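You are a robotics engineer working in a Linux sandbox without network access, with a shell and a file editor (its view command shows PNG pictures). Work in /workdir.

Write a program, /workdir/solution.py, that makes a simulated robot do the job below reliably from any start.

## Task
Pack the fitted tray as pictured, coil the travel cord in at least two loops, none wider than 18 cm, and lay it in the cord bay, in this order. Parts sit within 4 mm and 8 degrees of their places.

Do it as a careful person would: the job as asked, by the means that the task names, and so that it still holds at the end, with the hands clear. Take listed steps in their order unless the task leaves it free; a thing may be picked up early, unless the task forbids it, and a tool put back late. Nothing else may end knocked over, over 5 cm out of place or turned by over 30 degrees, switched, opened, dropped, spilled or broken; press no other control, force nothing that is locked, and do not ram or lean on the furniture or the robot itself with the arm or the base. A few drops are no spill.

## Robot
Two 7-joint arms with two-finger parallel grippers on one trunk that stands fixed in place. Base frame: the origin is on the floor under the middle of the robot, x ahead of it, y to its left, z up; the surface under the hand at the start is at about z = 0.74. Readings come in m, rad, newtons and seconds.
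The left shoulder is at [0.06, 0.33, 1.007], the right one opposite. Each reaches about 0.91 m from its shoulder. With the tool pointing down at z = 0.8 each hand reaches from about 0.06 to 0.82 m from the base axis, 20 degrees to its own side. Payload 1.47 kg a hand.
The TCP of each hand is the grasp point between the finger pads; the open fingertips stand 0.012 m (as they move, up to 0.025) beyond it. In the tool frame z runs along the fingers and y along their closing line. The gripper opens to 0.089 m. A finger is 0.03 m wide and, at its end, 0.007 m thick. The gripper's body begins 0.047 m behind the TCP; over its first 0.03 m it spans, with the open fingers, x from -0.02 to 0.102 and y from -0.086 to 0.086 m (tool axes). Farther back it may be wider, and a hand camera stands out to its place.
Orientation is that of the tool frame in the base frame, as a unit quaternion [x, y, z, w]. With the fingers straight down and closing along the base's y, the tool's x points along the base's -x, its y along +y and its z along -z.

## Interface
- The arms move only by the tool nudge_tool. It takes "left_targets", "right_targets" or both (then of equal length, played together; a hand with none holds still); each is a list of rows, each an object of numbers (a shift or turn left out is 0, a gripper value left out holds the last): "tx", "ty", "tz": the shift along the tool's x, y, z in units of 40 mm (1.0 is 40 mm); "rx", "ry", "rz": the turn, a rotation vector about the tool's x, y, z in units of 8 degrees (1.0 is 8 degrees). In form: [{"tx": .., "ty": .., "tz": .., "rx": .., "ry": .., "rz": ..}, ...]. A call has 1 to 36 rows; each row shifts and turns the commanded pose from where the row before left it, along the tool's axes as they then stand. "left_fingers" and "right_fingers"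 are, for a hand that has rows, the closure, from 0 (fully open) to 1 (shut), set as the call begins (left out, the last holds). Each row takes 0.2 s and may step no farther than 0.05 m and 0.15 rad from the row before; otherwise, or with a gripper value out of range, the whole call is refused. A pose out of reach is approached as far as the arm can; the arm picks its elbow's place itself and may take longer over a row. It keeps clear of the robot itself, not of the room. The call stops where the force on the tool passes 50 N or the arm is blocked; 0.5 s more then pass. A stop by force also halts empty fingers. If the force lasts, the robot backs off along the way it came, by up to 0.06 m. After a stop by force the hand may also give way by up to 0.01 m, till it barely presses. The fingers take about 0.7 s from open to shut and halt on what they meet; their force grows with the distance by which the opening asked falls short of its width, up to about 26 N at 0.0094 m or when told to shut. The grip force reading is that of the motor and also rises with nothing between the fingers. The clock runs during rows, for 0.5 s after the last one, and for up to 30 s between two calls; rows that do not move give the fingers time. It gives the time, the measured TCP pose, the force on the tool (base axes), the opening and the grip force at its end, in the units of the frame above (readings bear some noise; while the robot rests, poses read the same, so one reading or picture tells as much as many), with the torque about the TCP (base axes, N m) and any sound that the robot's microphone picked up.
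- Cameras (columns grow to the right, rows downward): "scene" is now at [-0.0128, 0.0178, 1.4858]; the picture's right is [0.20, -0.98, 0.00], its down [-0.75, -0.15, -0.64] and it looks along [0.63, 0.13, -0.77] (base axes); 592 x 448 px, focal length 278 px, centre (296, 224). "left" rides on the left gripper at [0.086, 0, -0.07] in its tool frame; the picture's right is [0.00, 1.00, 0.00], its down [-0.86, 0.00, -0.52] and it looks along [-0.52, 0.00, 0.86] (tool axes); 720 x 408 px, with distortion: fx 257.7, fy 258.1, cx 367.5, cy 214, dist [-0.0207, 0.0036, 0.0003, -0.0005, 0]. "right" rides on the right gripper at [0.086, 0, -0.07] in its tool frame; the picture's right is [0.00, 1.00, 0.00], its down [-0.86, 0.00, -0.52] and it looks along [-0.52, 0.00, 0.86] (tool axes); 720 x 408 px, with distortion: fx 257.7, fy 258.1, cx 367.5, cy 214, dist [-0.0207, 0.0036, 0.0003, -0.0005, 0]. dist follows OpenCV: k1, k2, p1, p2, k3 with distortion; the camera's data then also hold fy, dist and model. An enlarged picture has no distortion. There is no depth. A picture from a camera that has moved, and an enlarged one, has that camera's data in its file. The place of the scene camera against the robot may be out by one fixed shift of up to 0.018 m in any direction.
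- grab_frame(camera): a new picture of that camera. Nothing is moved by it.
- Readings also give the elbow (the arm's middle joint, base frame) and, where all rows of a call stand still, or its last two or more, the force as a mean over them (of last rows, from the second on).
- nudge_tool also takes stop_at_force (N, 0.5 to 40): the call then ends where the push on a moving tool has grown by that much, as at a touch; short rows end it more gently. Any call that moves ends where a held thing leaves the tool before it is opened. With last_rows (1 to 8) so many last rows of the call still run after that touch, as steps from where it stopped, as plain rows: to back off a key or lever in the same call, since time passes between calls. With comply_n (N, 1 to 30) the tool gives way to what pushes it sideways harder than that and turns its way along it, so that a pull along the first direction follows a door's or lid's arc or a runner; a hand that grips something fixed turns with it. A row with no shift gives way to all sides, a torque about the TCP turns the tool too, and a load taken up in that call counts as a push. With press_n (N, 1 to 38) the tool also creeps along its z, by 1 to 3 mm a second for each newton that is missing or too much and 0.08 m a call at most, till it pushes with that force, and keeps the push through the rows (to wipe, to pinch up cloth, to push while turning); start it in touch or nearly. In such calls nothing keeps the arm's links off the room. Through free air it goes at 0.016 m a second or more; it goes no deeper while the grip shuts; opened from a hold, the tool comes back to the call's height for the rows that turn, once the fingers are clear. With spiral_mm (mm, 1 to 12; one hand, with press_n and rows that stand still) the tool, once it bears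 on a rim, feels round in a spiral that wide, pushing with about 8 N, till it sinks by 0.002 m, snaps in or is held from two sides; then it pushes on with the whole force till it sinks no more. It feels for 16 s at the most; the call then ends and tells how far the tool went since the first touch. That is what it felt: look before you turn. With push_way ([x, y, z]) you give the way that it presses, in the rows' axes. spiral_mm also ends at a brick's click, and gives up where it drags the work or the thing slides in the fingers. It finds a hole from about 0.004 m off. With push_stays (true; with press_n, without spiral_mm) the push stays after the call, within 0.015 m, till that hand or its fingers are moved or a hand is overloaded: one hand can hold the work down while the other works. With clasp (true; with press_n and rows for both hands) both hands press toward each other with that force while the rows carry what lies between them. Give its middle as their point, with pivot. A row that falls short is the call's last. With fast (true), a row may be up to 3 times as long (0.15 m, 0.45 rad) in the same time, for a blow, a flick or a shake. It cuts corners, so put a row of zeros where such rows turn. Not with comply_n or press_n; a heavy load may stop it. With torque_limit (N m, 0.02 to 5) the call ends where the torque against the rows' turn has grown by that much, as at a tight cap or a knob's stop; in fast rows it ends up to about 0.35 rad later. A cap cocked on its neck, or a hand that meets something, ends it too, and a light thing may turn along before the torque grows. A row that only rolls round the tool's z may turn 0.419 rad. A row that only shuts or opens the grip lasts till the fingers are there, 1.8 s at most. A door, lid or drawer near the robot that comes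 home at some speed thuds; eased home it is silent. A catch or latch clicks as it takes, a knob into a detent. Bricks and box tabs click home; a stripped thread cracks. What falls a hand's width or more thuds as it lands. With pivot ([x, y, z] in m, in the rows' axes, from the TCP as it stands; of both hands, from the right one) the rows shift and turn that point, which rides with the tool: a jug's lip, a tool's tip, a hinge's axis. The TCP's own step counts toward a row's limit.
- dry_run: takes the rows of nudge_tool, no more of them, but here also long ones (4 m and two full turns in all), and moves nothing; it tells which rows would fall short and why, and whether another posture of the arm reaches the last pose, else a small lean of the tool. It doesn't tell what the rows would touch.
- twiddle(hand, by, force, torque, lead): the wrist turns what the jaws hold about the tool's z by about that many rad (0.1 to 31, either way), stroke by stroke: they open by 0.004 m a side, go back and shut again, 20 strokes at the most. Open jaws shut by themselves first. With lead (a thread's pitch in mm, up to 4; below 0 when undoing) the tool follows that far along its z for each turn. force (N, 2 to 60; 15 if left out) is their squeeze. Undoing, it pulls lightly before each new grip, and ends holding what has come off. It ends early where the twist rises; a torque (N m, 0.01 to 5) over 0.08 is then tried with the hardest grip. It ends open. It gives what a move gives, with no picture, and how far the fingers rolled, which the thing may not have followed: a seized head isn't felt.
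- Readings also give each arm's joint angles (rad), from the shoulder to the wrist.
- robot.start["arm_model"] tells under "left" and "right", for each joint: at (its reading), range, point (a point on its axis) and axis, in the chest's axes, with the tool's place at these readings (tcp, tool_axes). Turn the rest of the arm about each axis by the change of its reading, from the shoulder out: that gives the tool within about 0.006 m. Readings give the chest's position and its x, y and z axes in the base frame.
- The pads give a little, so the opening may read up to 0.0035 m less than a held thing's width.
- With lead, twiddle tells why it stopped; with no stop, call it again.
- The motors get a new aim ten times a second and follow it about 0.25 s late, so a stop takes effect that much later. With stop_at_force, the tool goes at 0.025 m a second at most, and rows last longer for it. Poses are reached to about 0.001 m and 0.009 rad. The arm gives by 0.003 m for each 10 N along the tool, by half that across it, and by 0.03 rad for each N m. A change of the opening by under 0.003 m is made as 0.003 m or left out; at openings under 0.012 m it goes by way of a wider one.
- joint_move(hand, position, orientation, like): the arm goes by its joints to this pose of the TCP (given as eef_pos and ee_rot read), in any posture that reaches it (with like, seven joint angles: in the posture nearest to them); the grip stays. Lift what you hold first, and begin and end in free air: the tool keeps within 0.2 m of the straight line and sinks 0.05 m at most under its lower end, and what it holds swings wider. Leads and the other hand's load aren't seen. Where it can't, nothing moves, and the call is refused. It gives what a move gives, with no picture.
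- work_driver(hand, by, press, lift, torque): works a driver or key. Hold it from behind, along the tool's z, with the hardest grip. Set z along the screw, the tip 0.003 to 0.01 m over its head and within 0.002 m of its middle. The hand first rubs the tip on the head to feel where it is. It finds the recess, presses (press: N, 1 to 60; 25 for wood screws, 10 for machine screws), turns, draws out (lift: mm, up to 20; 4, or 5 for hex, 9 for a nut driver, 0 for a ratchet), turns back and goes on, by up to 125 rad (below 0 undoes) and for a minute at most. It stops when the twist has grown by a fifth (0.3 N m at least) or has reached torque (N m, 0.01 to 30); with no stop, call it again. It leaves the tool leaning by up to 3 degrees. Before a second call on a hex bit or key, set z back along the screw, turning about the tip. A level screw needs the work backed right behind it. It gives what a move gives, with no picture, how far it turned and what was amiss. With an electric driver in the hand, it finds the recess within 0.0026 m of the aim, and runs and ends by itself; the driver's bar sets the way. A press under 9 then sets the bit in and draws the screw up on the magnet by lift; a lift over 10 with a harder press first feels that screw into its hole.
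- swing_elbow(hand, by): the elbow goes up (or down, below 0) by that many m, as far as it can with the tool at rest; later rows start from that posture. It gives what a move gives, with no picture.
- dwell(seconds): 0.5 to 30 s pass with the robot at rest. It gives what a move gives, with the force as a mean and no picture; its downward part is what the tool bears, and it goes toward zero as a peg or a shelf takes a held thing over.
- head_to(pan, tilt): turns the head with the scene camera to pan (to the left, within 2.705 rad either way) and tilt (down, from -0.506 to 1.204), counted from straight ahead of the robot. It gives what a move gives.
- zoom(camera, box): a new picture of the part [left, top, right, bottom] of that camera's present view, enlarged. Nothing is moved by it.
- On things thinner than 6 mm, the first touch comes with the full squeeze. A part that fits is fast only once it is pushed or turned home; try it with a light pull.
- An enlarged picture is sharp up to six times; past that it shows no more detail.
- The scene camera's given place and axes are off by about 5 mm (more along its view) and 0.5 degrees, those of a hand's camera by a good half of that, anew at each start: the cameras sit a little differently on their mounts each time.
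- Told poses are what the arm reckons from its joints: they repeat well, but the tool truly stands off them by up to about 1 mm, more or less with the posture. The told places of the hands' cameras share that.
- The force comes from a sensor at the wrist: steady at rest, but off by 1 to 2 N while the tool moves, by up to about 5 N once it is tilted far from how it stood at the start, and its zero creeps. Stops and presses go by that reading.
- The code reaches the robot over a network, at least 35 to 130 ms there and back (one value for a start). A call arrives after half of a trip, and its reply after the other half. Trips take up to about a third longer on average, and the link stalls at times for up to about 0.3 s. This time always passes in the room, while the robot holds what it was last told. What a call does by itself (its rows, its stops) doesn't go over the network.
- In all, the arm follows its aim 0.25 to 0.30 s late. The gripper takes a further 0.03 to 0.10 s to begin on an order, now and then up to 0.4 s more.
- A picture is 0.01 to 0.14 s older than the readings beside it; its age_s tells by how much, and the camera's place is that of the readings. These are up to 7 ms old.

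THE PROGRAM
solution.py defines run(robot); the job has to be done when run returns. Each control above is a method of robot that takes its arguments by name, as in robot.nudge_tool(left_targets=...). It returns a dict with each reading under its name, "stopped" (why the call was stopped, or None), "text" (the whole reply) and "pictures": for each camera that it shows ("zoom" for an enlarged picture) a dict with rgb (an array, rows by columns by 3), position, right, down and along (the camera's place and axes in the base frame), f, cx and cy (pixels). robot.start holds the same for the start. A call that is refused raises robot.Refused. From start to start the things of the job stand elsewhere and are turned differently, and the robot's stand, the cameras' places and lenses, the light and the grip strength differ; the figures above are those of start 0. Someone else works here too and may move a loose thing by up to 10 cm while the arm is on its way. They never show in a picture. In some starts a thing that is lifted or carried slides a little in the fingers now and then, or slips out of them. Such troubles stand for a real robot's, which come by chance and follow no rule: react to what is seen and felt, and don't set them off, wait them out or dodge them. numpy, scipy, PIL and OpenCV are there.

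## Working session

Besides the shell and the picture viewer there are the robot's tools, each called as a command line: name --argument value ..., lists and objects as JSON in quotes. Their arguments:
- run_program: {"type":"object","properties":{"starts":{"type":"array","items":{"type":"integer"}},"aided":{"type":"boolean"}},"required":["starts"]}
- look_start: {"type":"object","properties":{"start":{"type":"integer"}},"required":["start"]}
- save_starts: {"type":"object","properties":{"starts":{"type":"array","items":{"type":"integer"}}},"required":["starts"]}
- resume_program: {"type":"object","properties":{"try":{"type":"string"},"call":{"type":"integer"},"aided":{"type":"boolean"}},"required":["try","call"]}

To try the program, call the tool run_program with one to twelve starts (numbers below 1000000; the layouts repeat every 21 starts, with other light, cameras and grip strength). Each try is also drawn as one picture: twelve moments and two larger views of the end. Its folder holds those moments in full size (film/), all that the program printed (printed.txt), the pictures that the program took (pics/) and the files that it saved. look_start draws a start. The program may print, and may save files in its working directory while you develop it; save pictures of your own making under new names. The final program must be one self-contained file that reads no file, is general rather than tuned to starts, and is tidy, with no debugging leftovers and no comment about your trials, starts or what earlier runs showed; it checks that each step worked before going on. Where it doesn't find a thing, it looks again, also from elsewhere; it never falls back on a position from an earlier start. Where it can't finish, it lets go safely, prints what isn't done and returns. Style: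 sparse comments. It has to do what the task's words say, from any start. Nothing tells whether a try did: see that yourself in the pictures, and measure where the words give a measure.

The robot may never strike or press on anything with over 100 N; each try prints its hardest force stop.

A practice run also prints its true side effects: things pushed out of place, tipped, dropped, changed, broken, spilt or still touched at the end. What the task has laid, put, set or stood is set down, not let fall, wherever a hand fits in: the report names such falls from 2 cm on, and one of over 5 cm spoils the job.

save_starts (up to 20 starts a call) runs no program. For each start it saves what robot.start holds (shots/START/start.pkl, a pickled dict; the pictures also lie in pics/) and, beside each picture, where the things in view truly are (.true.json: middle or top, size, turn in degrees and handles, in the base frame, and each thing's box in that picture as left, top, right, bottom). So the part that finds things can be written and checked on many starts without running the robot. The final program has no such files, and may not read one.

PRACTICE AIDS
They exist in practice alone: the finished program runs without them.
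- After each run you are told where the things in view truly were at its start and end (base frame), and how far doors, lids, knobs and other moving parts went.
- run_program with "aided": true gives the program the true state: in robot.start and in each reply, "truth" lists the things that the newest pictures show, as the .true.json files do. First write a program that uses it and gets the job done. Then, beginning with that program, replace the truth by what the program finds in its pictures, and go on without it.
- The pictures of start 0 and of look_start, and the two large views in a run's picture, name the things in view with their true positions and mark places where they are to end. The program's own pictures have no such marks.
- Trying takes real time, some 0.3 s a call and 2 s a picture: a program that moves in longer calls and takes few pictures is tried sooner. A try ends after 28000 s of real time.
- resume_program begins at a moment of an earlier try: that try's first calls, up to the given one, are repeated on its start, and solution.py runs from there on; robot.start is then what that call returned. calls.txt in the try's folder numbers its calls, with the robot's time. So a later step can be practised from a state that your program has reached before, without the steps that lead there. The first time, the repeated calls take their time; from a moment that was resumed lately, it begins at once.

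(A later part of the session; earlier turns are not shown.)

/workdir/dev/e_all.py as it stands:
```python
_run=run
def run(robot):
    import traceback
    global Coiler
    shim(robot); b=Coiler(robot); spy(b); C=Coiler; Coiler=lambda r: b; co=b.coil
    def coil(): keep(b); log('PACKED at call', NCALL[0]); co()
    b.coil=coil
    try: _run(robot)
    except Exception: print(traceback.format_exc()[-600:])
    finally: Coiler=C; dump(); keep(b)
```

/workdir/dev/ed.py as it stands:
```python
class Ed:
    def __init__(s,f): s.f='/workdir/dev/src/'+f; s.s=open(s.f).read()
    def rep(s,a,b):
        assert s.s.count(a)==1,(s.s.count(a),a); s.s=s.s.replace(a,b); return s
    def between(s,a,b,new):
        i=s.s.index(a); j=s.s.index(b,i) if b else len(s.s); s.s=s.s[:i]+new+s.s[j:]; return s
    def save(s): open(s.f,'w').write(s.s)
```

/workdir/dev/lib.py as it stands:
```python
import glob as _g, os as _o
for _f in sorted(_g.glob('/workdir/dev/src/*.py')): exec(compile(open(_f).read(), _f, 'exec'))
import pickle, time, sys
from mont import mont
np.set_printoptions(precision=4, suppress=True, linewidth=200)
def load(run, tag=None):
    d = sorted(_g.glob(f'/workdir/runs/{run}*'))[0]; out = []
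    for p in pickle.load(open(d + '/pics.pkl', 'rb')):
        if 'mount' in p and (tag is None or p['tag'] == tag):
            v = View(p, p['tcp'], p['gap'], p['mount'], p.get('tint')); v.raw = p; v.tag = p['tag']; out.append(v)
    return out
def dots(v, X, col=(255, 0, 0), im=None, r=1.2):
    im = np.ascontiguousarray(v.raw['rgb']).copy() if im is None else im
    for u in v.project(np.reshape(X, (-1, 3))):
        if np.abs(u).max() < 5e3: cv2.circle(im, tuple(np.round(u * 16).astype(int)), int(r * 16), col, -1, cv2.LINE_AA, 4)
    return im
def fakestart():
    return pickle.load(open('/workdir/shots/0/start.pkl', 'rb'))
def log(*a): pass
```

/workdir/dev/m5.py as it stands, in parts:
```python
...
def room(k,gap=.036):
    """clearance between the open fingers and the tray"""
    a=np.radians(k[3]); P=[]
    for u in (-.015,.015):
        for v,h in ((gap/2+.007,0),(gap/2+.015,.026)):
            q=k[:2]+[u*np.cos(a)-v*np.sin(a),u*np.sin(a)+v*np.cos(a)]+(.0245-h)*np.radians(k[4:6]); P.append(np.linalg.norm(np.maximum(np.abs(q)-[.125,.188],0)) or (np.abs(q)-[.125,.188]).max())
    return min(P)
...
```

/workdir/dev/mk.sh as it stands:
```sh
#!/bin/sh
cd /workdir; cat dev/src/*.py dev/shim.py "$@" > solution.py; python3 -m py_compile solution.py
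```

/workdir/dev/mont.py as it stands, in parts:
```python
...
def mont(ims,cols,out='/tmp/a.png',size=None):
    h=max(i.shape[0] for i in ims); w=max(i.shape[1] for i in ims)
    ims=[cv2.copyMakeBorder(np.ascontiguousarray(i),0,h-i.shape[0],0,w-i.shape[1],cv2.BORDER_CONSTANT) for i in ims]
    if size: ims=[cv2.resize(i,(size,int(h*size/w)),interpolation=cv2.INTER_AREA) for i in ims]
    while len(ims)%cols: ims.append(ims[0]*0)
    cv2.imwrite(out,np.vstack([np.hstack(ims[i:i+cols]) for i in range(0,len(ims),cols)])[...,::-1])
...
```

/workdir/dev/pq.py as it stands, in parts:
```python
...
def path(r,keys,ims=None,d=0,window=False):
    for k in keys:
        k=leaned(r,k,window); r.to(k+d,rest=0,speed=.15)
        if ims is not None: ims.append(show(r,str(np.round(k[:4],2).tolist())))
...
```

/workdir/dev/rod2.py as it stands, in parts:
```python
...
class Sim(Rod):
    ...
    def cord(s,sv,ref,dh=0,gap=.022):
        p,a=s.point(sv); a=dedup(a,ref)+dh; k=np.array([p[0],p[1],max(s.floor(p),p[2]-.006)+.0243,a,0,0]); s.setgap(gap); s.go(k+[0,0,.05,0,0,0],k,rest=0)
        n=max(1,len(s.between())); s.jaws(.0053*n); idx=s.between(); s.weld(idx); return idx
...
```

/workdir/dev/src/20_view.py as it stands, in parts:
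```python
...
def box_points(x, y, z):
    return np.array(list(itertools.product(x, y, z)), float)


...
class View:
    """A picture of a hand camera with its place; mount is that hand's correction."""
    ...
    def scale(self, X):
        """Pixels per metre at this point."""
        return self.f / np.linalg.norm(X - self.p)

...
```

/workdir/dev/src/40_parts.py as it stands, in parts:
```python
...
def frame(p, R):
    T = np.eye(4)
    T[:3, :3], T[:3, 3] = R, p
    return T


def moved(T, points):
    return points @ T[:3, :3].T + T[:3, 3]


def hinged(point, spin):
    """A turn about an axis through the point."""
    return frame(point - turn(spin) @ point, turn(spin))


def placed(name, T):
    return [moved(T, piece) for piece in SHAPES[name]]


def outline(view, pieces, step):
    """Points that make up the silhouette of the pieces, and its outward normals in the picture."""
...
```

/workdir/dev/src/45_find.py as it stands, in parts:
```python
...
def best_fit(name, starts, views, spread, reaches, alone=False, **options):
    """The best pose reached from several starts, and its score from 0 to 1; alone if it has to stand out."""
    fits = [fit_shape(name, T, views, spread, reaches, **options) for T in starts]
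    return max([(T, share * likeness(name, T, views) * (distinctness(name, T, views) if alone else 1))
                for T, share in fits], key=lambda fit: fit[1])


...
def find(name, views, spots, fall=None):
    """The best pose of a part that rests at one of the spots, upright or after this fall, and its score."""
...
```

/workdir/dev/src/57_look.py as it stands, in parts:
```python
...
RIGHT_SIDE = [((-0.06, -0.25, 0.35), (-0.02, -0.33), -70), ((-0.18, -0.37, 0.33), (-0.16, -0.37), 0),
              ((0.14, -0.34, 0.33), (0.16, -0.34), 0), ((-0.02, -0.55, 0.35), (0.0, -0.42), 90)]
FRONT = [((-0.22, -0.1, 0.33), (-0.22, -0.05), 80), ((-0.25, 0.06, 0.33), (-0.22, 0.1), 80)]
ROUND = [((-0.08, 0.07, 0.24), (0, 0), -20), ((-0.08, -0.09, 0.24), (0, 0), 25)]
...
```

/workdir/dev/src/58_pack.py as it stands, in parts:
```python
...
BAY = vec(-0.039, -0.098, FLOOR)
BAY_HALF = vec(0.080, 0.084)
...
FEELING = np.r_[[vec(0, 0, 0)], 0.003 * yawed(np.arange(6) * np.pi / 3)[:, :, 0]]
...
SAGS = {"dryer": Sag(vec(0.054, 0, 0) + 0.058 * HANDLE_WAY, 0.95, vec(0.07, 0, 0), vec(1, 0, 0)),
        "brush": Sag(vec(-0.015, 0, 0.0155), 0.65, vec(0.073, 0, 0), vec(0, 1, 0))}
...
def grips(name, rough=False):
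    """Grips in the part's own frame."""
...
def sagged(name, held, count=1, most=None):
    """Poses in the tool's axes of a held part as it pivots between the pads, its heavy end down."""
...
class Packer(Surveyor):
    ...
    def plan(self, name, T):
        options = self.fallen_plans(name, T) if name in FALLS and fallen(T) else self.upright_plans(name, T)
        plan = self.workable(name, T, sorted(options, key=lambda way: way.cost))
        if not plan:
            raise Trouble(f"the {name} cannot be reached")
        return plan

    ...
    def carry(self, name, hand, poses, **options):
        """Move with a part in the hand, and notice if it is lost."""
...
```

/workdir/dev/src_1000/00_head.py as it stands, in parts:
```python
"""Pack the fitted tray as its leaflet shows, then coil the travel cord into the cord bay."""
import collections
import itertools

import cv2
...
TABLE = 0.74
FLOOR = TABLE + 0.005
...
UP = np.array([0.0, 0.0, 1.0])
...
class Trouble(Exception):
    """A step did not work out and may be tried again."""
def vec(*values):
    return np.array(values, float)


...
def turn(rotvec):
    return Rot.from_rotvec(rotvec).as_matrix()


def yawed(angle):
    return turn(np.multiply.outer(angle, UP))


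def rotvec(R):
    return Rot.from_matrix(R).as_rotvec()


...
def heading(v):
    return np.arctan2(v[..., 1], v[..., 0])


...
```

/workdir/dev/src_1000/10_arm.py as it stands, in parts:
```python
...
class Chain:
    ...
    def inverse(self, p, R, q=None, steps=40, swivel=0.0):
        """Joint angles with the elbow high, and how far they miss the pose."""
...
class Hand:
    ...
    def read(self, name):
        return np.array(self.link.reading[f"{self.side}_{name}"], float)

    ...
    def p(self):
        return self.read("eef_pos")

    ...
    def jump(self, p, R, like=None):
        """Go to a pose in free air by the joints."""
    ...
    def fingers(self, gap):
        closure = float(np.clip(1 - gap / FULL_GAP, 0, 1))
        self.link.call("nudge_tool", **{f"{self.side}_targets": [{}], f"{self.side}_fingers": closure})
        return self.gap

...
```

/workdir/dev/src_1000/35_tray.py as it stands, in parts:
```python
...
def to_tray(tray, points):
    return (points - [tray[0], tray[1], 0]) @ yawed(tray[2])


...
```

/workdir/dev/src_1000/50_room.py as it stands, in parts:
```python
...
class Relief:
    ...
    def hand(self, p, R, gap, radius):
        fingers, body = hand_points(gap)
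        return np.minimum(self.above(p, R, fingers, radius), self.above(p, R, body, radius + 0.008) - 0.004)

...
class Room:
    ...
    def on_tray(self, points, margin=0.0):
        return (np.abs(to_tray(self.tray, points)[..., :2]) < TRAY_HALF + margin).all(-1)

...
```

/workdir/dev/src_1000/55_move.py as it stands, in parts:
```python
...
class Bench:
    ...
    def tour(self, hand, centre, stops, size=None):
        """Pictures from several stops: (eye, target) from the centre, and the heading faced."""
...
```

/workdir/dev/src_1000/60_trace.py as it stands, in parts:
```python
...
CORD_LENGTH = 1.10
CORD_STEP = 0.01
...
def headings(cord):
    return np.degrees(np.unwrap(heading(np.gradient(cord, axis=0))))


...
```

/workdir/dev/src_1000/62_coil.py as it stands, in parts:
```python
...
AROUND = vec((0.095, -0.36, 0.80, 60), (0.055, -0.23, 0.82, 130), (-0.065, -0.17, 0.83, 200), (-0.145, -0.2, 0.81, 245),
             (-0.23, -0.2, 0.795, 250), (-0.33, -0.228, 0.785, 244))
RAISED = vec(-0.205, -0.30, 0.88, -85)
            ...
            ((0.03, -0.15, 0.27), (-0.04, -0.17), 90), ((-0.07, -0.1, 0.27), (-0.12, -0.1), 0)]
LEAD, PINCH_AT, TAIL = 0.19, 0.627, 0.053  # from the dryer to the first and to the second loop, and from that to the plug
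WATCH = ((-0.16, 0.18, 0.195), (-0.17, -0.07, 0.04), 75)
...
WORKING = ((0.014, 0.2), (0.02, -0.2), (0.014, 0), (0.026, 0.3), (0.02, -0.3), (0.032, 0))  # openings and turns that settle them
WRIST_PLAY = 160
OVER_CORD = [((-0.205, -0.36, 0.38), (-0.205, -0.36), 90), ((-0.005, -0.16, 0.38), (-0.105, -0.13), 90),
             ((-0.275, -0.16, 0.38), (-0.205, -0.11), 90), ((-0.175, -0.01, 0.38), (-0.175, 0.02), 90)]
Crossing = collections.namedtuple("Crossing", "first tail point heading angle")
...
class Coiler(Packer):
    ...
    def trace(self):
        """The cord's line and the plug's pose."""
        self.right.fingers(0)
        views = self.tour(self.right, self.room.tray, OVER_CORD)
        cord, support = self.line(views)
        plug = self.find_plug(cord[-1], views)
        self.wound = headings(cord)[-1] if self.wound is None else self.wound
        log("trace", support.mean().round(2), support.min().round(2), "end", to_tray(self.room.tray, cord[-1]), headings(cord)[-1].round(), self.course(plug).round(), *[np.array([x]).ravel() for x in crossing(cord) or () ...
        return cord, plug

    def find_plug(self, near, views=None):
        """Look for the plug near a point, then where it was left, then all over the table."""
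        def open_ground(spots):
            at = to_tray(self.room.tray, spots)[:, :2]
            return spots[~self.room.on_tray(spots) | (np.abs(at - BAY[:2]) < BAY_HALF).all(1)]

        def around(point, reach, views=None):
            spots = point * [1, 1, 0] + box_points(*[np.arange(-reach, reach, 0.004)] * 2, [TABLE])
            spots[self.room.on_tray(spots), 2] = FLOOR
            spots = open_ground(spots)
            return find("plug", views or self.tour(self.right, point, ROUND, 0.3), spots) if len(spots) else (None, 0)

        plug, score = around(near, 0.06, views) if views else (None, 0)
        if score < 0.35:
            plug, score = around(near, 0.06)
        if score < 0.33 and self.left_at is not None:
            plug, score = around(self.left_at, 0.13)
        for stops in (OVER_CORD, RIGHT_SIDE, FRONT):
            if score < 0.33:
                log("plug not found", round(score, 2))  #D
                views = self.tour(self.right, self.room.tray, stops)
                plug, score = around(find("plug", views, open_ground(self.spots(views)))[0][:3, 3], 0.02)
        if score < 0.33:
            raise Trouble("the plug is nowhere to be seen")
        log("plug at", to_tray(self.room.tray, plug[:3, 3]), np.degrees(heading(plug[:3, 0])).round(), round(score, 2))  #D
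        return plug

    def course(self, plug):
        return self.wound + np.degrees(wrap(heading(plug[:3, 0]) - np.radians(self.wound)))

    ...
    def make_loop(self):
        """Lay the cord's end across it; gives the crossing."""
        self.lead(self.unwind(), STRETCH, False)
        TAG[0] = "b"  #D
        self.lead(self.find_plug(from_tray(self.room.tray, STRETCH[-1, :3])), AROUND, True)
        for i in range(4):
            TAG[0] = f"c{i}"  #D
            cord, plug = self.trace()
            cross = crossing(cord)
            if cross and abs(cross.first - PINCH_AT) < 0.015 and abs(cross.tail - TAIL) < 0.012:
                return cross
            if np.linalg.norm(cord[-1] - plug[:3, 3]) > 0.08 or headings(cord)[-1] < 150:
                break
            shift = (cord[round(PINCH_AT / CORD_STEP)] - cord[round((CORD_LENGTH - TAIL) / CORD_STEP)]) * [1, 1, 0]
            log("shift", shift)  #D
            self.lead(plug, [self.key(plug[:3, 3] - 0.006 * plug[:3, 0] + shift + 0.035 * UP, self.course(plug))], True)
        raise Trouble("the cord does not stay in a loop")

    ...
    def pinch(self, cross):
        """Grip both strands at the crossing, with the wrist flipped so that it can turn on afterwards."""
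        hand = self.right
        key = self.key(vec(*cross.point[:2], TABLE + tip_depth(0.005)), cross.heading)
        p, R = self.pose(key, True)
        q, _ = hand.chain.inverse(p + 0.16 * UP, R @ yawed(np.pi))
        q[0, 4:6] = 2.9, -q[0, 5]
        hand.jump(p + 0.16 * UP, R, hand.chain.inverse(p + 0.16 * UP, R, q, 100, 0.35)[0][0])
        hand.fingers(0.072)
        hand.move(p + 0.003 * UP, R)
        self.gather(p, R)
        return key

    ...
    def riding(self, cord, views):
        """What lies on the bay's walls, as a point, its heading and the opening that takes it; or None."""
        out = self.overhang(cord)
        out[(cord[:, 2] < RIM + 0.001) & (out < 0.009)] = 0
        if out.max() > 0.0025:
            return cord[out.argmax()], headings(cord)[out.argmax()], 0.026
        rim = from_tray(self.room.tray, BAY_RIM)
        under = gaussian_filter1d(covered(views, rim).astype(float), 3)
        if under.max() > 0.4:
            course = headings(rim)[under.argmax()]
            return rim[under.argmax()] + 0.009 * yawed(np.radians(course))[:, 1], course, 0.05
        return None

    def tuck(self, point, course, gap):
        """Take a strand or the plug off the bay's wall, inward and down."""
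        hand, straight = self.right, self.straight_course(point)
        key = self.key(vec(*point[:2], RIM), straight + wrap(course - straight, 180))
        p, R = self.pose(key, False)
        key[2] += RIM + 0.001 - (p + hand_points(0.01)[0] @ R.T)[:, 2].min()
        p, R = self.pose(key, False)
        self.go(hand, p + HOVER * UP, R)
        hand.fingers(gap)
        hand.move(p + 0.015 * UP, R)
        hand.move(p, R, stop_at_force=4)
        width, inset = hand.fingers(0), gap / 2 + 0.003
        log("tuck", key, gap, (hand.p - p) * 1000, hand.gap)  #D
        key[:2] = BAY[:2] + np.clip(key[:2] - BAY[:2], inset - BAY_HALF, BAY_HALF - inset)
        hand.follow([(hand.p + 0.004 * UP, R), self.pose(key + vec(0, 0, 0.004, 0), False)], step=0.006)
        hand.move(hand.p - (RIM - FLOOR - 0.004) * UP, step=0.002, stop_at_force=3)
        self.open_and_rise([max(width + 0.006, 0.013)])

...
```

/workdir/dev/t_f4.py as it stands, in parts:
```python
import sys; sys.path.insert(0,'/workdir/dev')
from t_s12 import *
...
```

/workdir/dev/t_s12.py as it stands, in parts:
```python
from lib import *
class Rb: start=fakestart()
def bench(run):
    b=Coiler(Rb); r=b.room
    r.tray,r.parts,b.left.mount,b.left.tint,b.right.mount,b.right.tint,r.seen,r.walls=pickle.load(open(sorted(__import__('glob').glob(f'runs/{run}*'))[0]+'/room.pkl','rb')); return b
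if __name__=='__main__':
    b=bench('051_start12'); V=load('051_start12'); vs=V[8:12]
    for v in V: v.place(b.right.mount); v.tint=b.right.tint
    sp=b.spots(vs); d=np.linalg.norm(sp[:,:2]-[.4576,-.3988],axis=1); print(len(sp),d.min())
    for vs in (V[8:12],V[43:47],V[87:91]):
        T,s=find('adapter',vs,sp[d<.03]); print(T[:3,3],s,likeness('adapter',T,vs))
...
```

```bash
cd /workdir && cat > /tmp/e1.py <<'EOF'
import sys; sys.path.insert(0,'/workdir/dev')
from ed import Ed
Ed('00_head.py').rep("import collections\n","import collections\nimport contextlib\n").save()
e=Ed('62_coil.py')
e.rep("(-0.33, -0.228, 0.785, 244))","(-0.3335, -0.235, 0.785, 244))")
e.rep("LEAD, PINCH_AT, TAIL = 0.19, 0.627, 0.053","LEAD, PINCH_AT, TAIL = 0.19, 0.627, 0.062")
e.rep("WRIST_PLAY = 160\n","WRIST_PLAY = 160\nTABLE_EDGE = -0.41\n")
e.rep("""        self.wound = headings(cord)[-1] if self.wound is None else self.wound
""","""        if self.wound is None:
            followed = np.linalg.norm(cord[-1] - plug[:3, 3]) < 0.08
            self.wound = headings(cord if followed else np.array([cord[0], plug[:3, 3]]))[-1]
""")
e.between("    def find_plug(","    def course(",'''    def find_plug(self, near, views=None):
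        """Look for the plug near a point, then all over the table; what is seen from afar is checked from close by."""
        def among(spots, views):
            at = to_tray(self.room.tray, spots)[:, :2]
            spots = spots[(at[:, 0] > TABLE_EDGE) & (~self.room.on_tray(spots) | (np.abs(at - BAY[:2]) < BAY_HALF).all(1))]
            if not len(spots):
                raise Trouble("the plug cannot lie there")
            return find("plug", views, spots)

        def around(point, reach, views=None):
            spots = point * [1, 1, 0] + box_points(*[np.arange(-reach, reach, 0.004)] * 2, [TABLE])
            spots[self.room.on_tray(spots), 2] = FLOOR
            return among(spots, views or self.tour(self.right, point, ROUND, 0.3))

        def anywhere(views):
            return around(among(self.spots(views), views)[0][:3, 3], 0.03)

        looks = [(lambda: around(near, 0.06, views), 0.45), (lambda: anywhere(views), 0.29)] if views else []
        looks += [(lambda at=at, reach=reach: around(at, reach), 0.29) for at, reach in ((near, 0.06), (self.left_at, 0.13)) if at is not None]
        looks += [(lambda stops=stops: anywhere(self.tour(self.right, self.room.tray, stops)), 0.29) for stops in (OVER_CORD, RIGHT_SIDE, FRONT)]
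        for look, enough in looks:
            with contextlib.suppress(Trouble):
                plug, score = look()
                log("plug at" if score > enough else "plug?", to_tray(self.room.tray, plug[:3, 3]), np.degrees(heading(plug[:3, 0])).round(), round(score, 2))  #D
                if score > enough:
                    return plug
        raise Trouble("the plug is nowhere to be seen")

''')
e.rep("""            if cross and abs(cross.first - PINCH_AT) < 0.015 and abs(cross.tail - TAIL) < 0.012:
""","""            if cross and max(abs(cross.first - PINCH_AT), abs(cross.tail - TAIL), PINCH_AT + TAIL - cross.first - cross.tail) < 0.0135:
""")
e.rep("""            shift = (cord[round(PINCH_AT / CORD_STEP)] - cord[round((CORD_LENGTH - TAIL) / CORD_STEP)]) * [1, 1, 0]
""","""            shift = (cord[round(PINCH_AT / CORD_STEP)] - cord[round((CORD_LENGTH - TAIL - SPRING) / CORD_STEP)]) * [1, 1, 0]
""")
e.rep("WATCH = ","SPRING = 0.008  # by which the tail draws back when it is let go\nWATCH = ")
e.between("        q, _ = hand.chain.inverse(p + 0.16 * UP, R @ yawed(np.pi))","        hand.fingers(0.072)","""        for height, swivel in ((0.16, 0.35), (0.22, 0.2), (0.13, 0.5), (0.27, 0.35)):
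            q, _ = hand.chain.inverse(p + height * UP, R @ yawed(np.pi))
            q[0, 4:6] = 2.9, -q[0, 5]
            with contextlib.suppress(Trouble):
                hand.jump(p + height * UP, R, hand.chain.inverse(p + height * UP, R, q, 100, swivel)[0][0])
                break
        else:
            raise Trouble("the wrist cannot be flipped")
""")
e.rep("""            course = headings(rim)[under.argmax()]
            return rim[under.argmax()] + 0.009 * yawed(np.radians(course))[:, 1], course, 0.05
""","""            point, course = rim[under.argmax()], headings(rim)[under.argmax()]
            plug = np.linalg.norm((cord[-1] + 3 * (cord[-1] - cord[-2]) - point)[:2]) < 0.04
            return point + (0.009 if plug else 0.002) * yawed(np.radians(course))[:, 1], course, 0.05 if plug else 0.026
""")
e.rep("width, inset = hand.fingers(0), gap / 2 + 0.003","width, inset = hand.fingers(0), 0.016")
e.save()
EOF
python3 /tmp/e1.py && python3 -c "
import sys; sys.path.insert(0,'dev')
from lib import *
print('ok')"; cat dev/t_f3.py; cat dev/t_f4.py | head -40
```

```text
ok
from t_f2 import *
b,vs,P=setup(sys.argv[1]); ims=[]; print(b.right.tint, vs[0].tint)
for v in vs[:3]:
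    p=paints(v); ims+=[v.raw['rgb'],np.nan_to_num(np.stack([p['white'],p['table'],p['grey']],-1)*255).astype(np.uint8)]
    print(np.percentile(v.rgb.reshape(-1,3),[50,75,90],axis=0).round().tolist())
mont(ims,2,size=640)
import sys; sys.path.insert(0,'/workdir/dev')
from t_s12 import *
def viewwise(name,T,views):
    return np.array([fit_shape(name,T,[v],vec(.003,.003,.003,0,0,0),(3.5,2.5,1.5,1.5))[1] for v in views])
for run,name,groups in (('056_start40','cap',((range(68,72),(.658,-.415)),(range(72,76),(.658,-.415)),(range(79,82),(.583,-.343)),(range(85,88),(.582,-.28)),(range(91,95),(.584,-.209)))),
   ('056_start49','adapter',((range(44,48),(.424,-.366)),(range(57,61),(.424,-.366)),(range(61,64),(.424,-.366))))):
  b=bench(run); V=load(run)
  for idx,xy in groups:
    vs=[V[i] for i in idx]; sp=b.spots(vs); sp=sp[np.linalg.norm(sp[:,:2]-xy,axis=1)<.1]
    for fall in (None,*FALLS[name]):
        T,s=find(name,vs,sp,fall); w=viewwise(name,T,vs); print(fall,moved(T,MIDDLES[name]),T[:3,2].round(2),round(s,2),round(likeness(name,T,vs),2),round(distinctness(name,T,vs),2),w.round(2),w.mean().round(2))
    print()
```

```bash
cd /workdir && for s in 37 43 45 46; do echo == $s; grep -nE -A7 '^plan dryer' runs/056_start$s/log.txt | cut -c1-170 | head -9; done
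```

```text
== 37
119:plan dryer left 0.12 tilt 16 spin 1 [0.5138 0.1998 0.781 ] #78
120-confirm dryer [0.5 1.8 0. ] -0.4 0.74 0.91 #79
121-gripped dryer left 0.036 0.0357 [0.1616 0.6162 0.2322] 21.9 #79
122-first [ 1.  -0.9 -1.7] [-0.     -0.2234 -0.    ] 0.53 #80
123-SLID dryer stopped in row 28 .. the force on the tool passed its limit at 50 0.0368 #80
124-search dryer [0.6533 0.4216 0.782 ] [ 0.18 -0.2   0.96] [0.7  0.23 0.66] #82
125-examined dryer [0.712  0.4042 0.7671] [ 0.18 -0.2   0.96] [[0.741, 0.389, 0.768], 98, -79.0] #82
126-seated? dryer [143.3 235.3 -13.9] 11.8 #82
127:plan dryer left 0.7 tilt 16 spin -12 [0.5138 0.1998 0.781 ] #82
== 43
109:plan dryer left 0.13 tilt 16 spin 1 [0.5146 0.2491 0.781 ] #73
110-confirm dryer [0.3 2.9 0. ] -0.7 0.73 0.92 #74
111-gripped dryer left 0.0361 0.0357 [-0.6714  0.5829  0.0322] 22.6 #74
112-first [ 1.3 -0.3 -1.5] [ 0.      0.8406 -0.    ] 0.56 #75
113-SLID dryer stopped in row 28 .. the force on the tool passed its limit at 50 0.0389 #75
114-search dryer [0.6465 0.4641 0.7858] [ 0.17 -0.05  0.98] [0.67 0.19 0.71] #77
115-examined dryer [0.7039 0.4406 0.7749] [ 0.17 -0.05  0.98] [[0.732, 0.424, 0.769], 98, -83.0] #77
116-seated? dryer [134.5 222.4  -6.1] 7.2 #77
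117:plan dryer left 0.11 tilt 10 spin -7 [0.5146 0.2491 0.781 ] #77
== 45
119:plan dryer left 0.56 tilt 14 spin 1 [0.5655 0.2    0.781 ] #78
120-confirm dryer [0.1 2.5 0. ] -0.6 0.71 0.89 #79
121-gripped dryer left 0.036 0.0357 [-0.6356 -0.0864  0.1487] 21.0 #79
122-first [ 0.9888  0.8007 -0.6171] [-0.     -0.4973  0.    ] 0.56 #80
123-SLID dryer stopped in row 30 .. the force on the tool passed its limit at 58 0.0369 #80
124-search dryer [0.7099 0.4512 0.785 ] [ 0.16 -0.05  0.99] [0.55 0.58 0.62] #82
125-examined dryer [0.7619 0.4172 0.7748] [ 0.16 -0.05  0.99] [[0.786, 0.393, 0.77], 98, -94.0] #82
126-seated? dryer [141.4 248.1  -6.2] -3.5 #82
127:plan dryer left 0.99 tilt 2 spin 4 [0.5655 0.2    0.781 ] #82
== 46
130:plan dryer left 0.56 tilt 14 spin 1 [0.5643 0.1993 0.781 ] #83
131-confirm dryer [-0.2 -1.1  0. ] 0.0 0.74 0.96 #84
132-gripped dryer left 0.0356 0.0357 [-0.4691 -0.4407 -0.2513] 21.2 #84
133-first [-0.8728 -0.4678  0.7088] [-0.     -0.2146  0.    ] 0.6 #85
134-SLID dryer stopped in row 29 .. the force on the tool passed its limit at 58 0.0356 #85
135-search dryer [0.6999 0.4425 0.782 ] [ 0.13 -0.24  0.96] [0.7  0.65 0.64] #87
136-examined dryer [0.7529 0.4119 0.7671] [ 0.13 -0.24  0.96] [[0.778, 0.391, 0.761], 98, -93.0] #87
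137-seated? dryer [133.7 243.3 -13.9] -1.7 #87
138:plan dryer left 0.56 tilt 14 spin 2 [0.5643 0.1993 0.781 ] #87
```

```bash
cd /workdir && sed -n '127,140p' runs/056_start37/log.txt | cut -c1-170; cat > dev/t_sag2.py <<'EOF'
import sys; sys.path.insert(0,'/workdir/dev')
from t_s12 import *
ims=[]
for item in sys.argv[1].split():
    run,n=item.split(':'); n=int(n); V=load(run); a,b=V[n-2],V[n-1]; name='dryer'
    sp=vec(.004,.001,.004,0,.1,0); ta,tb=frame(a.tcp,a.tool),frame(b.tcp,b.tool)
    fits=[best_fit(name,[ta@np.linalg.inv(g[0])],[a],sp,(5,3,2,1.5,1.5),about=ta) for g in grips(name)]
    T,s1=max(fits,key=lambda f:f[1]); first=np.linalg.solve(ta,T)
    fits=[best_fit(name,[tb@h],[b],sp,(5,3,2,1.5,1.5),about=tb) for h in sagged(name,first,12,1.4)]
    print(run,n,round(s1,2),[(round(np.degrees(rotvec(tb[:3,:3].T@U[:3,:3]@first[:3,:3].T)[1])),round(s,2)) for U,s in fits])
    U,s2=max(fits,key=lambda f:f[1])
    ims+=[dots(a,outline(a,placed(name,T),8)[0],r=2),dots(b,outline(b,placed(name,U),8)[0],r=2)]
mont(ims,2,size=640)
EOF
python3 dev/t_sag2.py "056_start37:85 056_start37:84"
```

```text
plan dryer left 0.7 tilt 16 spin -12 [0.5138 0.1998 0.781 ] #82
confirm dryer [-0.4  1.8  0. ] -0.5 0.74 0.81 #83
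gripped dryer left 0.0356 0.0357 [ 0.134  -0.1385  0.4322] 21.9 #83
first [ 0.4 -0.  -3.1] [-0.  5.  0.] 0.4 #84
carried lift 0.053 0.0356 [0.8 0.1 0.9] #84
second [ 0.1 -0.3  3. ] [0.  2.5 0. ] 0.24 #85
down [-1.2 -0.7 13.4] [-0.1  1.  -1.1] #85
down [ 3.5 -0.4 14.7] [ 0.5  0.8 -2.4] #85
down [ 1.3  2.7 15.2] [ 0.8  0.8 -2.8] #85
down [-1.5  2.3 19. ] [ 0.5  1.1 -2.6] #85
down [-3.5 -0.3 15.9] [ 0.4  0.8 -2.9] #85
down [-1.  -2.1 19.8] [ 0.3  1.  -2.6] #85
down [ 1.5 -2.2 14.1] [-0.1  1.2 -1.1] #85
down [ 0.1 -0.3 17.7] [ 0.1  1.  -2.3] #85
056_start37 85 0.51 [(0, np.float64(0.3)), (7, np.float64(0.32)), (12, np.float64(0.22)), (20, np.float64(0.21)), (27, np.float64(0.28)), (33, np.float64(0.15)), (39, np.float64(0.16)), (45, np.float64(0.13)), (53, np.float64(0.08)), (60, np.float64(0.1)), (67, np.float64(0.1)), (74, np.float64(0.08)), (81, np.float64(0.11))]
056_start37 84 0.22 [(0, np.float64(0.22)), (7, np.float64(0.29)), (14, np.float64(0.26)), (18, np.float64(0.23)), (26, np.float64(0.2)), (32, np.float64(0.15)), (41, np.float64(0.19)), (47, np.float64(0.09)), (52, np.float64(0.09)), (61, np.float64(0.08)), (66, np.float64(0.06)), (74, np.float64(0.1)), (81, np.float64(0.09))]
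```

View /tmp/a.png

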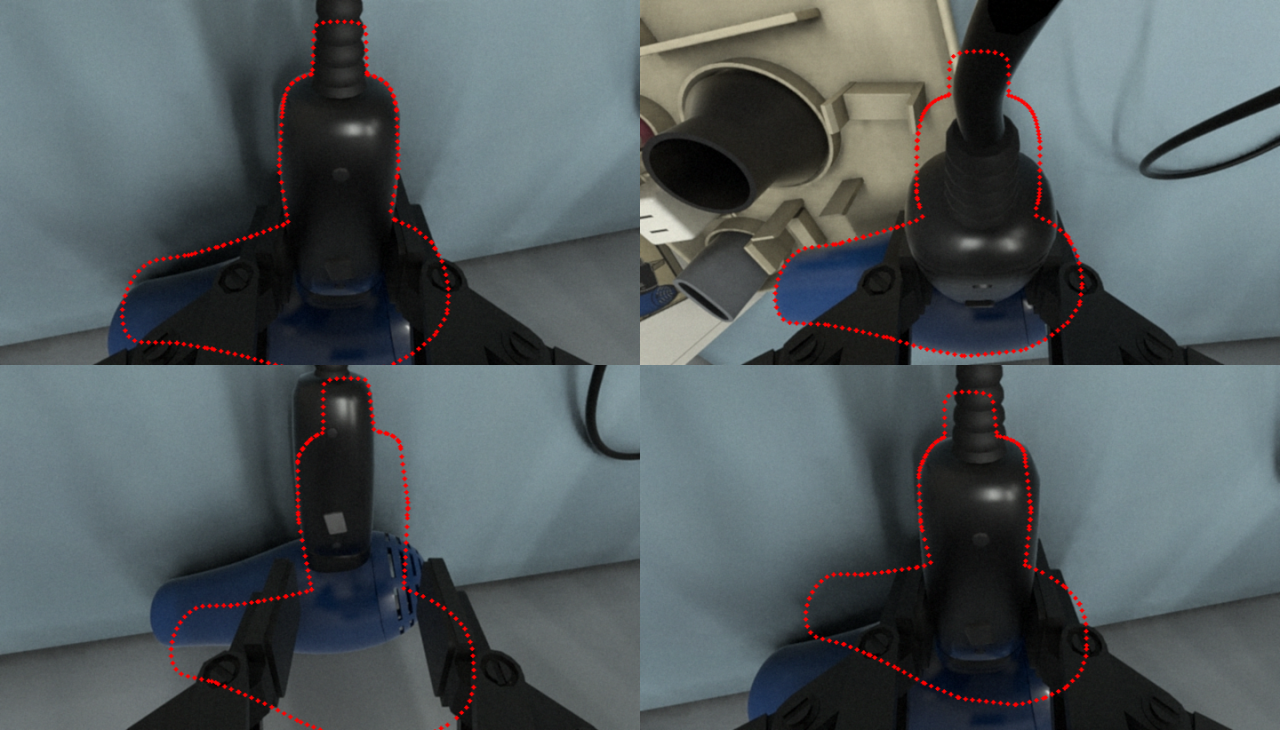

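```bash
cd /workdir && cat > dev/t_sag3.py <<'EOF'
import sys; sys.path.insert(0,'/workdir/dev')
from t_s12 import *
run,n=sys.argv[1].split(':'); n=int(n); V=load(run); a,b=V[n-2],V[n-1]; name='dryer'
sp=vec(.004,.001,.004,0,.1,0); ta,tb=frame(a.tcp,a.tool),frame(b.tcp,b.tool)
fits=[best_fit(name,[ta@np.linalg.inv(g[0])],[a],sp,(5,3,2,1.5,1.5),about=ta) for g in grips(name)]
T,s1=max(fits,key=lambda f:f[1]); first=np.linalg.solve(ta,T); print(moved(first,SAGS[name].pad), b.rgb.shape, b.f, b.scale(b.tcp))
mont([dots(b,outline(b,placed(name,tb@sagged(name,first,1,np.radians(d))[1]),8)[0],r=2) for d in (15,22,30,38)],2,size=640)
EOF
python3 dev/t_sag3.py 056_start37:85
```

```text
[-0.0002  0.0001  0.0073] (411, 720, 3) 313.2 2824.181430457595
```

View /tmp/a.png

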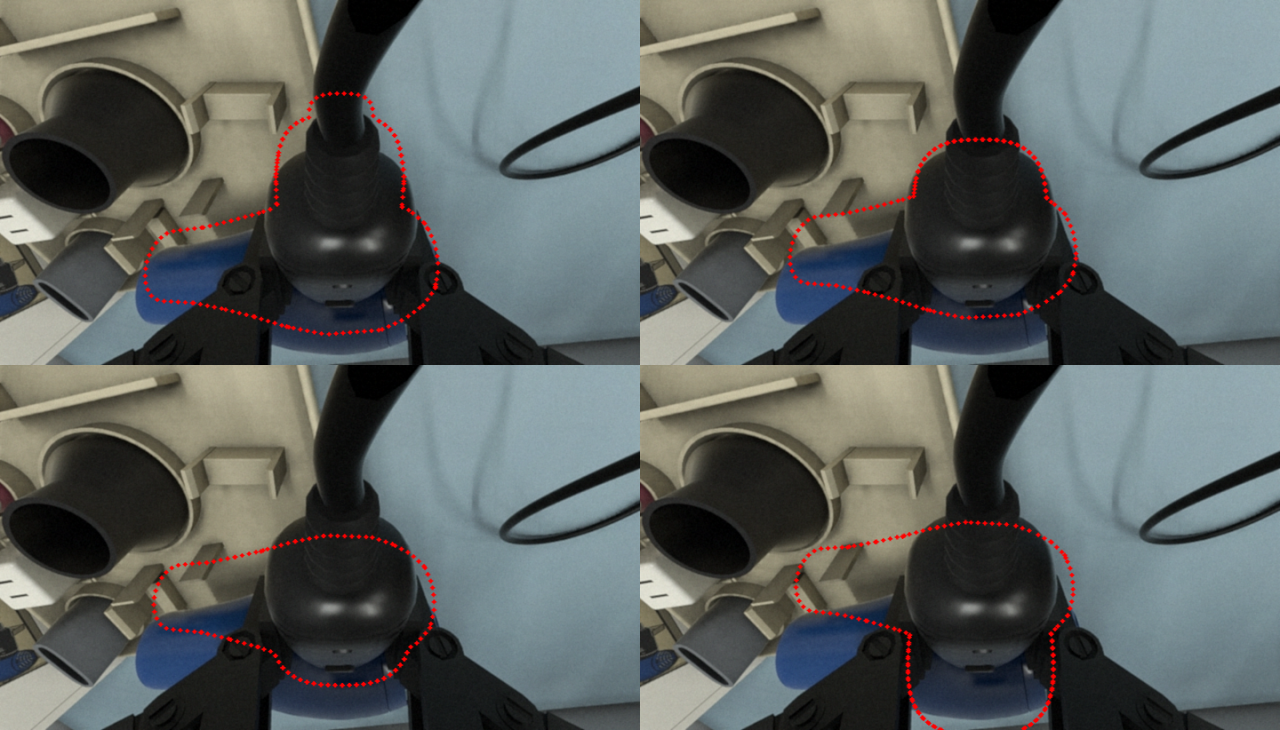

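```bash
cd /workdir && cat > dev/t_sag4.py <<'EOF'
import os; os.environ['OMP_NUM_THREADS']='1'
import sys,re; sys.path.insert(0,'/workdir/dev')
from t_s12 import *
import glob, multiprocessing as mp
cv2.setNumThreads(1)
RUNS=[x.split('/')[-1] for p in ('055','056') for x in sorted(glob.glob(f'runs/{p}*'))]
name='dryer'; SP=vec(.004,.001,.004,.1,.1,0)
def one(run):
    L=open(f'runs/{run}/log.txt').read().split('\n'); P=pickle.load(open(f'runs/{run}/pics.pkl','rb')); out=[]; nm=None
    def V(i): p=P[i]; return View(p,p['tcp'],p['gap'],p['mount'],p['tint'])
    for k,l in enumerate(L):
        if l.startswith('gripped'): nm=l.split()[1]; f=l.split()[-2]
        if l.startswith('second') and nm==name:
            n=int(l.split('#')[-1]); a,b=V(n-2),V(n-1); ta,tb=frame(a.tcp,a.tool),frame(b.tcp,b.tool)
            z=vec(*turn([.24,.14,0])[2])
            G=sorted([g[0] for g in grips(name)],key=lambda G:np.linalg.norm((ta@np.linalg.inv(G))[2,:3]-z))[0]; h=np.linalg.inv(G); pad=moved(h,SAGS[name].pad)
            def fit(t,v,hs):
                T,s=best_fit(name,[t@hinged(pad,vec(r,0,0))@x for x in hs for r in (-.12,0,.12)],[v],SP,(5,3,2,1.5,1.5),about=t); return np.linalg.solve(t,T),s
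            h1,s1=fit(ta,a,[h]); h2,s2=fit(tb,b,sagged(name,h1,6,.7))
            d=lambda x:f"{np.degrees(rotvec(x[:3,:3]@h[:3,:3].T))[:2].round()} {((moved(x,SAGS[name].pad)-pad)*1000)[[0,2]].round()}"
            out.append(f"{run[-2:]} {f}N | {s1:.2f} {d(h1)} | {s2:.2f} {d(h2)} | {L[k+1][:26]}")
    return out[:3]
if __name__=='__main__':
    with mp.Pool(2) as p: print('\n'.join(sum(p.map(one,RUNS,1),[])))
EOF
time python3 dev/t_sag4.py
```

```text
25 27.2N | 0.53 [-4. -1.] [1. 0.] | 0.49 [-3. -2.] [ 0. -2.] | down [-0.4  0.7 -2.3] [-0.
26 20.8N | 0.54 [ 0. -0.] [ 1. -0.] | 0.52 [-6.  9.] [ 3. -7.] | down [-0.5 -0.7  1.9] [ 0.
27 27.6N | 0.49 [-3.  0.] [ 0. -1.] | 0.46 [4. 3.] [0. 1.] | down [-0.1 -0.7 -1.9] [ 0.
28 28.4N | 0.50 [-2.  0.] [ 3. -1.] | 0.48 [ 1. -0.] [ 3. -2.] | down [ 0.2 -0.  -2.5] [ 1.
29 27.9N | 0.54 [-0.  1.] [ 2. -3.] | 0.51 [-1.  1.] [ 2. -3.] | down [ 0.5  0.2 -2.7] [-0.
30 27.7N | 0.54 [-5. -1.] [ 2. -2.] | 0.57 [-4.  3.] [ 2. -4.] | down [ 0.1  0.2 -2. ] [ 0.
31 27.7N | 0.52 [-3.  0.] [ 1. -0.] | 0.44 [4. 3.] [0. 1.] | down [ 0.4 -0.1 -2.5] [-0.
32 21.2N | 0.49 [-4.  0.] [ 2. -1.] | 0.57 [-6. 11.] [ 0. -7.] | down [-0.4 -0.1  9.7] [ 0.
33 28.1N | 0.47 [-1.  1.] [ 2. -0.] | 0.54 [-9.  1.] [ 3. -4.] | down [ 0.3  1.4 10.4] [ 0.
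34 28.0N | 0.53 [-4. -0.] [ 2. -1.] | 0.54 [3. 2.] [1. 1.] | down [ 0.9  0.1 -1.7] [-0.
35 27.8N | 0.53 [-2.  1.] [ 1. -1.] | 0.48 [ 0. -0.] [ 2. -1.] | down [ 0.8  0.2 -2. ] [ 0.
36 28.2N | 0.52 [-3. -0.] [ 1. -1.] | 0.49 [4. 1.] [ 2. -0.] | down [ 1.1  0.  -2.1] [-0.
37 21.9N | 0.40 [-0.  5.] [ 0. -7.] | 0.36 [-1. 21.] [ 1. -9.] | down [-1.2 -0.7 13.4] [-0.
38 28.1N | 0.53 [-2.  1.] [ 2. -2.] | 0.45 [1. 0.] [ 3. -3.] | down [ 0.1  0.6 -2.4] [ 0.
39 28.4N | 0.48 [-3. -0.] [ 2. -2.] | 0.48 [-1. -2.] [ 4. -3.] | down [ 0.9  0.1 -2.2] [ 0.
44 27.6N | 0.49 [9. 1.] [ 1. -1.] | 0.44 [7. 5.] [1. 2.] | down [ 0.6 -1.  -2.1] [ 0.
46 22.0N | 0.54 [-0. -1.] [1. 1.] | 0.56 [-1. -2.] [1. 0.] | down [ 0.5 -0.5 22.8] [ 0.
47 26.8N | 0.52 [-4. -1.] [ 2. -1.] | 0.54 [-3. -2.] [ 2. -3.] | down [ 0.9 -0.5 -2. ] [-1.
49 27.6N | 0.53 [-3.  0.] [ 1. -1.] | 0.50 [ 0. -1.] [ 1. -1.] | down [ 0.7  0.2 -2.1] [-0.
real	0m11.597s
user	0m18.885s
sys	0m2.340s
```

```bash
cd /workdir && python3 - <<'EOF'
import glob,re
for d in sorted(glob.glob('runs/05[156]_*')):
    L=open(d+'/log.txt').read().split('\n'); nm=None; cur=[]
    for l in L:
        if l.startswith('gripped'): nm=l.split()[1]; cur=[]
        if l.startswith('down'): cur.append(round(float(re.findall(r'-?\d+\.\d*',l)[2])))
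        if l.startswith('seated?') and cur:
            if max(cur)>2: print(d[-11:],nm,cur,l[:60])
            cur=[]
EOF
```

```text
051_start13 diffuser [7, 13, 11, 8, 0] seated? diffuser [-0.1 -1.2 -0. ] 0.0 #21
051_start15 adapter [3] seated? adapter [-1.  -0.6 -0. ] 0.1 #44
051_start15 cap [14, 7, 14, 14, 15, 14, 7, 7] seated? cap [-1.1  0.4  0. ] 0.0 #62
051_start18 cap [14, 7, 15, 15, 15, 14, 7, 7] seated? cap [-0.5826  0.3998 -0.    ] 0.0 #72
051_start19 diffuser [5] seated? diffuser [ 0.2646  0.953  -0.    ] 0.0 #21
051_start19 brush [3] seated? brush [ 0.6  2.1 -0. ] -0.3 #91
051_start21 adapter [3] seated? adapter [-0.0163  0.1006  0.    ] -0.2 #44
051_start21 dryer [9, 8, 7, 8, 7, 7, 7, 6] seated? dryer [ 1.6 -0.7  0. ] 0.2 #88
051_start22 spray [8, 12, 10, 0] seated? spray [-1.   1.7 -0. ] 0.0 #53
051_start22 dryer [4] seated? dryer [ 1.3 -2.3  0. ] 1.6 #78
051_start24 spray [10, 12, 8, 0] seated? spray [-0.3281  0.8667  0.    ] 0.0 #53
051_start24 brush [8, 10, 4] seated? brush [2.1 0.  0. ] 0.9 #81
055_start25 nozzle [9, 13, 0] seated? nozzle [ 0.7094  0.9448 -0.    ] 0.2 #35
055_start25 adapter [9, 13, 10, 13, 0] seated? adapter [-0.9522 -0.7423  0.    ] 0.1 #49
055_start26 brush [4] seated? brush [ 2.6 -0.   0. ] 0.5 #81
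055_start27 diffuser [8, 10, 7, 0] seated? diffuser [0.1 1.  0. ] 0.0 #21
055_start29 adapter [4] seated? adapter [-0.4793 -0.2439  0.    ] 0.3 #44
055_start32 dryer [10, 9, 9, 10, 9, 13, 8, 0] seated? dryer [ 2.   1.9 -0. ] -0.2 #93
055_start33 dryer [10, 8, 8, 6, 5] seated? dryer [ 0.1 -1.7  0. ] 1.6 #88
055_start36 spray [4] seated? spray [-128.8 -124.8   -0. ] 0.0 #53
056_start39 cap [14, 6, 13, 14, 13, 13, 6, 6] seated? cap [-1.7  0.5  0. ] 0.0 #72
056_start40 cap [3] seated? cap [-181.6 -371.6  -57.6] 0.0 #88
056_start40 cap [4] seated? cap [-180.3 -294.9  -56.5] 0.0 #109
056_start42 diffuser [4] seated? diffuser [-0.6159 -0.9028  0.    ] 0.0 #21
056_start42 adapter [12, 12, 12, 11, 11, 11, 11, 11] seated? adapter [-0.735   0.2539  0.    ] 1.0 #44
056_start42 brush [27, 27, 27, 27, 26, 26, 25, 26] seated? brush [ 23.2 -86.5   0. ] -7.8 #90
056_start43 nozzle [3] seated? nozzle [-128.  -248.2    0. ] -4.8 #30
056_start45 adapter [4] seated? adapter [-127.3 -183.1    0. ] -59.8 #39
056_start45 brush [5] seated? brush [ 2.7  1.1 -0. ] 0.5 #76
056_start47 diffuser [8, 9, 8, 8, 0] seated? diffuser [-0.4785 -0.32    0.    ] 0.0 #21
056_start47 spray [8, 13, 9, 0] seated? spray [-0.0396  0.8668  0.    ] 0.0 #58
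```

```bash
cd /workdir && cat > /tmp/e2.py <<'EOF'
import sys; sys.path.insert(0,'/workdir/dev')
from ed import Ed
e=Ed('58_pack.py')
e.between("        for shift in [*FEELING, None]:",'        if name == "cap" and plan.goal','''        for shift in FEELING[:1] if name in SAGS else [*FEELING, None]:
            at = p + (FEELING[np.argmin(np.array(high) - 0.002 * (np.arange(len(high)) == 0))] if shift is None else shift)
            self.carry(name, hand, [(vec(*at[:2], max(hand.p[2] + 0.004 * bool(high), p[2] + 0.02)), R), (at + 0.02 * UP, R)], stop_at_force=6)
            self.carry(name, hand, [(at - 0.004 * UP, R)], step=0.002, stop_at_force=4)
            high.append(hand.p[2] - p[2])
            log("down", len(tools), (hand.p - p) * 1000, hand.read("wrist_force"))  #D
            if high[-1] < 0.0055:
                break
        if name in SAGS and high[-1] < 0.025 and (len(tools) > 1 or high[-1] > 0.002):
            self.carry(name, hand, [(T[:3, 3], T[:3, :3]) for T in tools], step=0.003, stop_at_force=12)
            high.append(hand.p[2] - tools[-1][2, 3])
            log("laid", (hand.p - tools[-1][:3, 3]) * 1000, hand.read("wrist_force"))  #D
        if high[-1] > 0.0105:
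            return False
''').save()
EOF
python3 /tmp/e2.py && time python3 dev/t_f2.py && python3 - <<'EOF'
import pickle,numpy as np
R=pickle.load(open('/tmp/f2.pkl','rb'))
for run,name,rank,t,f in R:
    ts=t[0]*t[1]*(1-t[2]); fs=max([x[0]*x[1]*(1-x[2]) for x in f],default=0)
    if rank<0 or rank>5 or ts<.45 or fs>.3: print(run,name,rank,round(ts,2),round(t[3],3),round(fs,2))
EOF
```

```text
051_start21 cap 0 0.67 0.0 0.31
056_start39 cap 0 0.65 0.001 0.32
056_start40 adapter 0 0.45 0.001 0.25
real	2m21.800s
user	4m30.990s
sys	0m2.117s
```

```bash
cd /workdir && cp -r dev/src dev/src_1100 && sh dev/mk.sh dev/e_all.py
```

```text
(no output)
```

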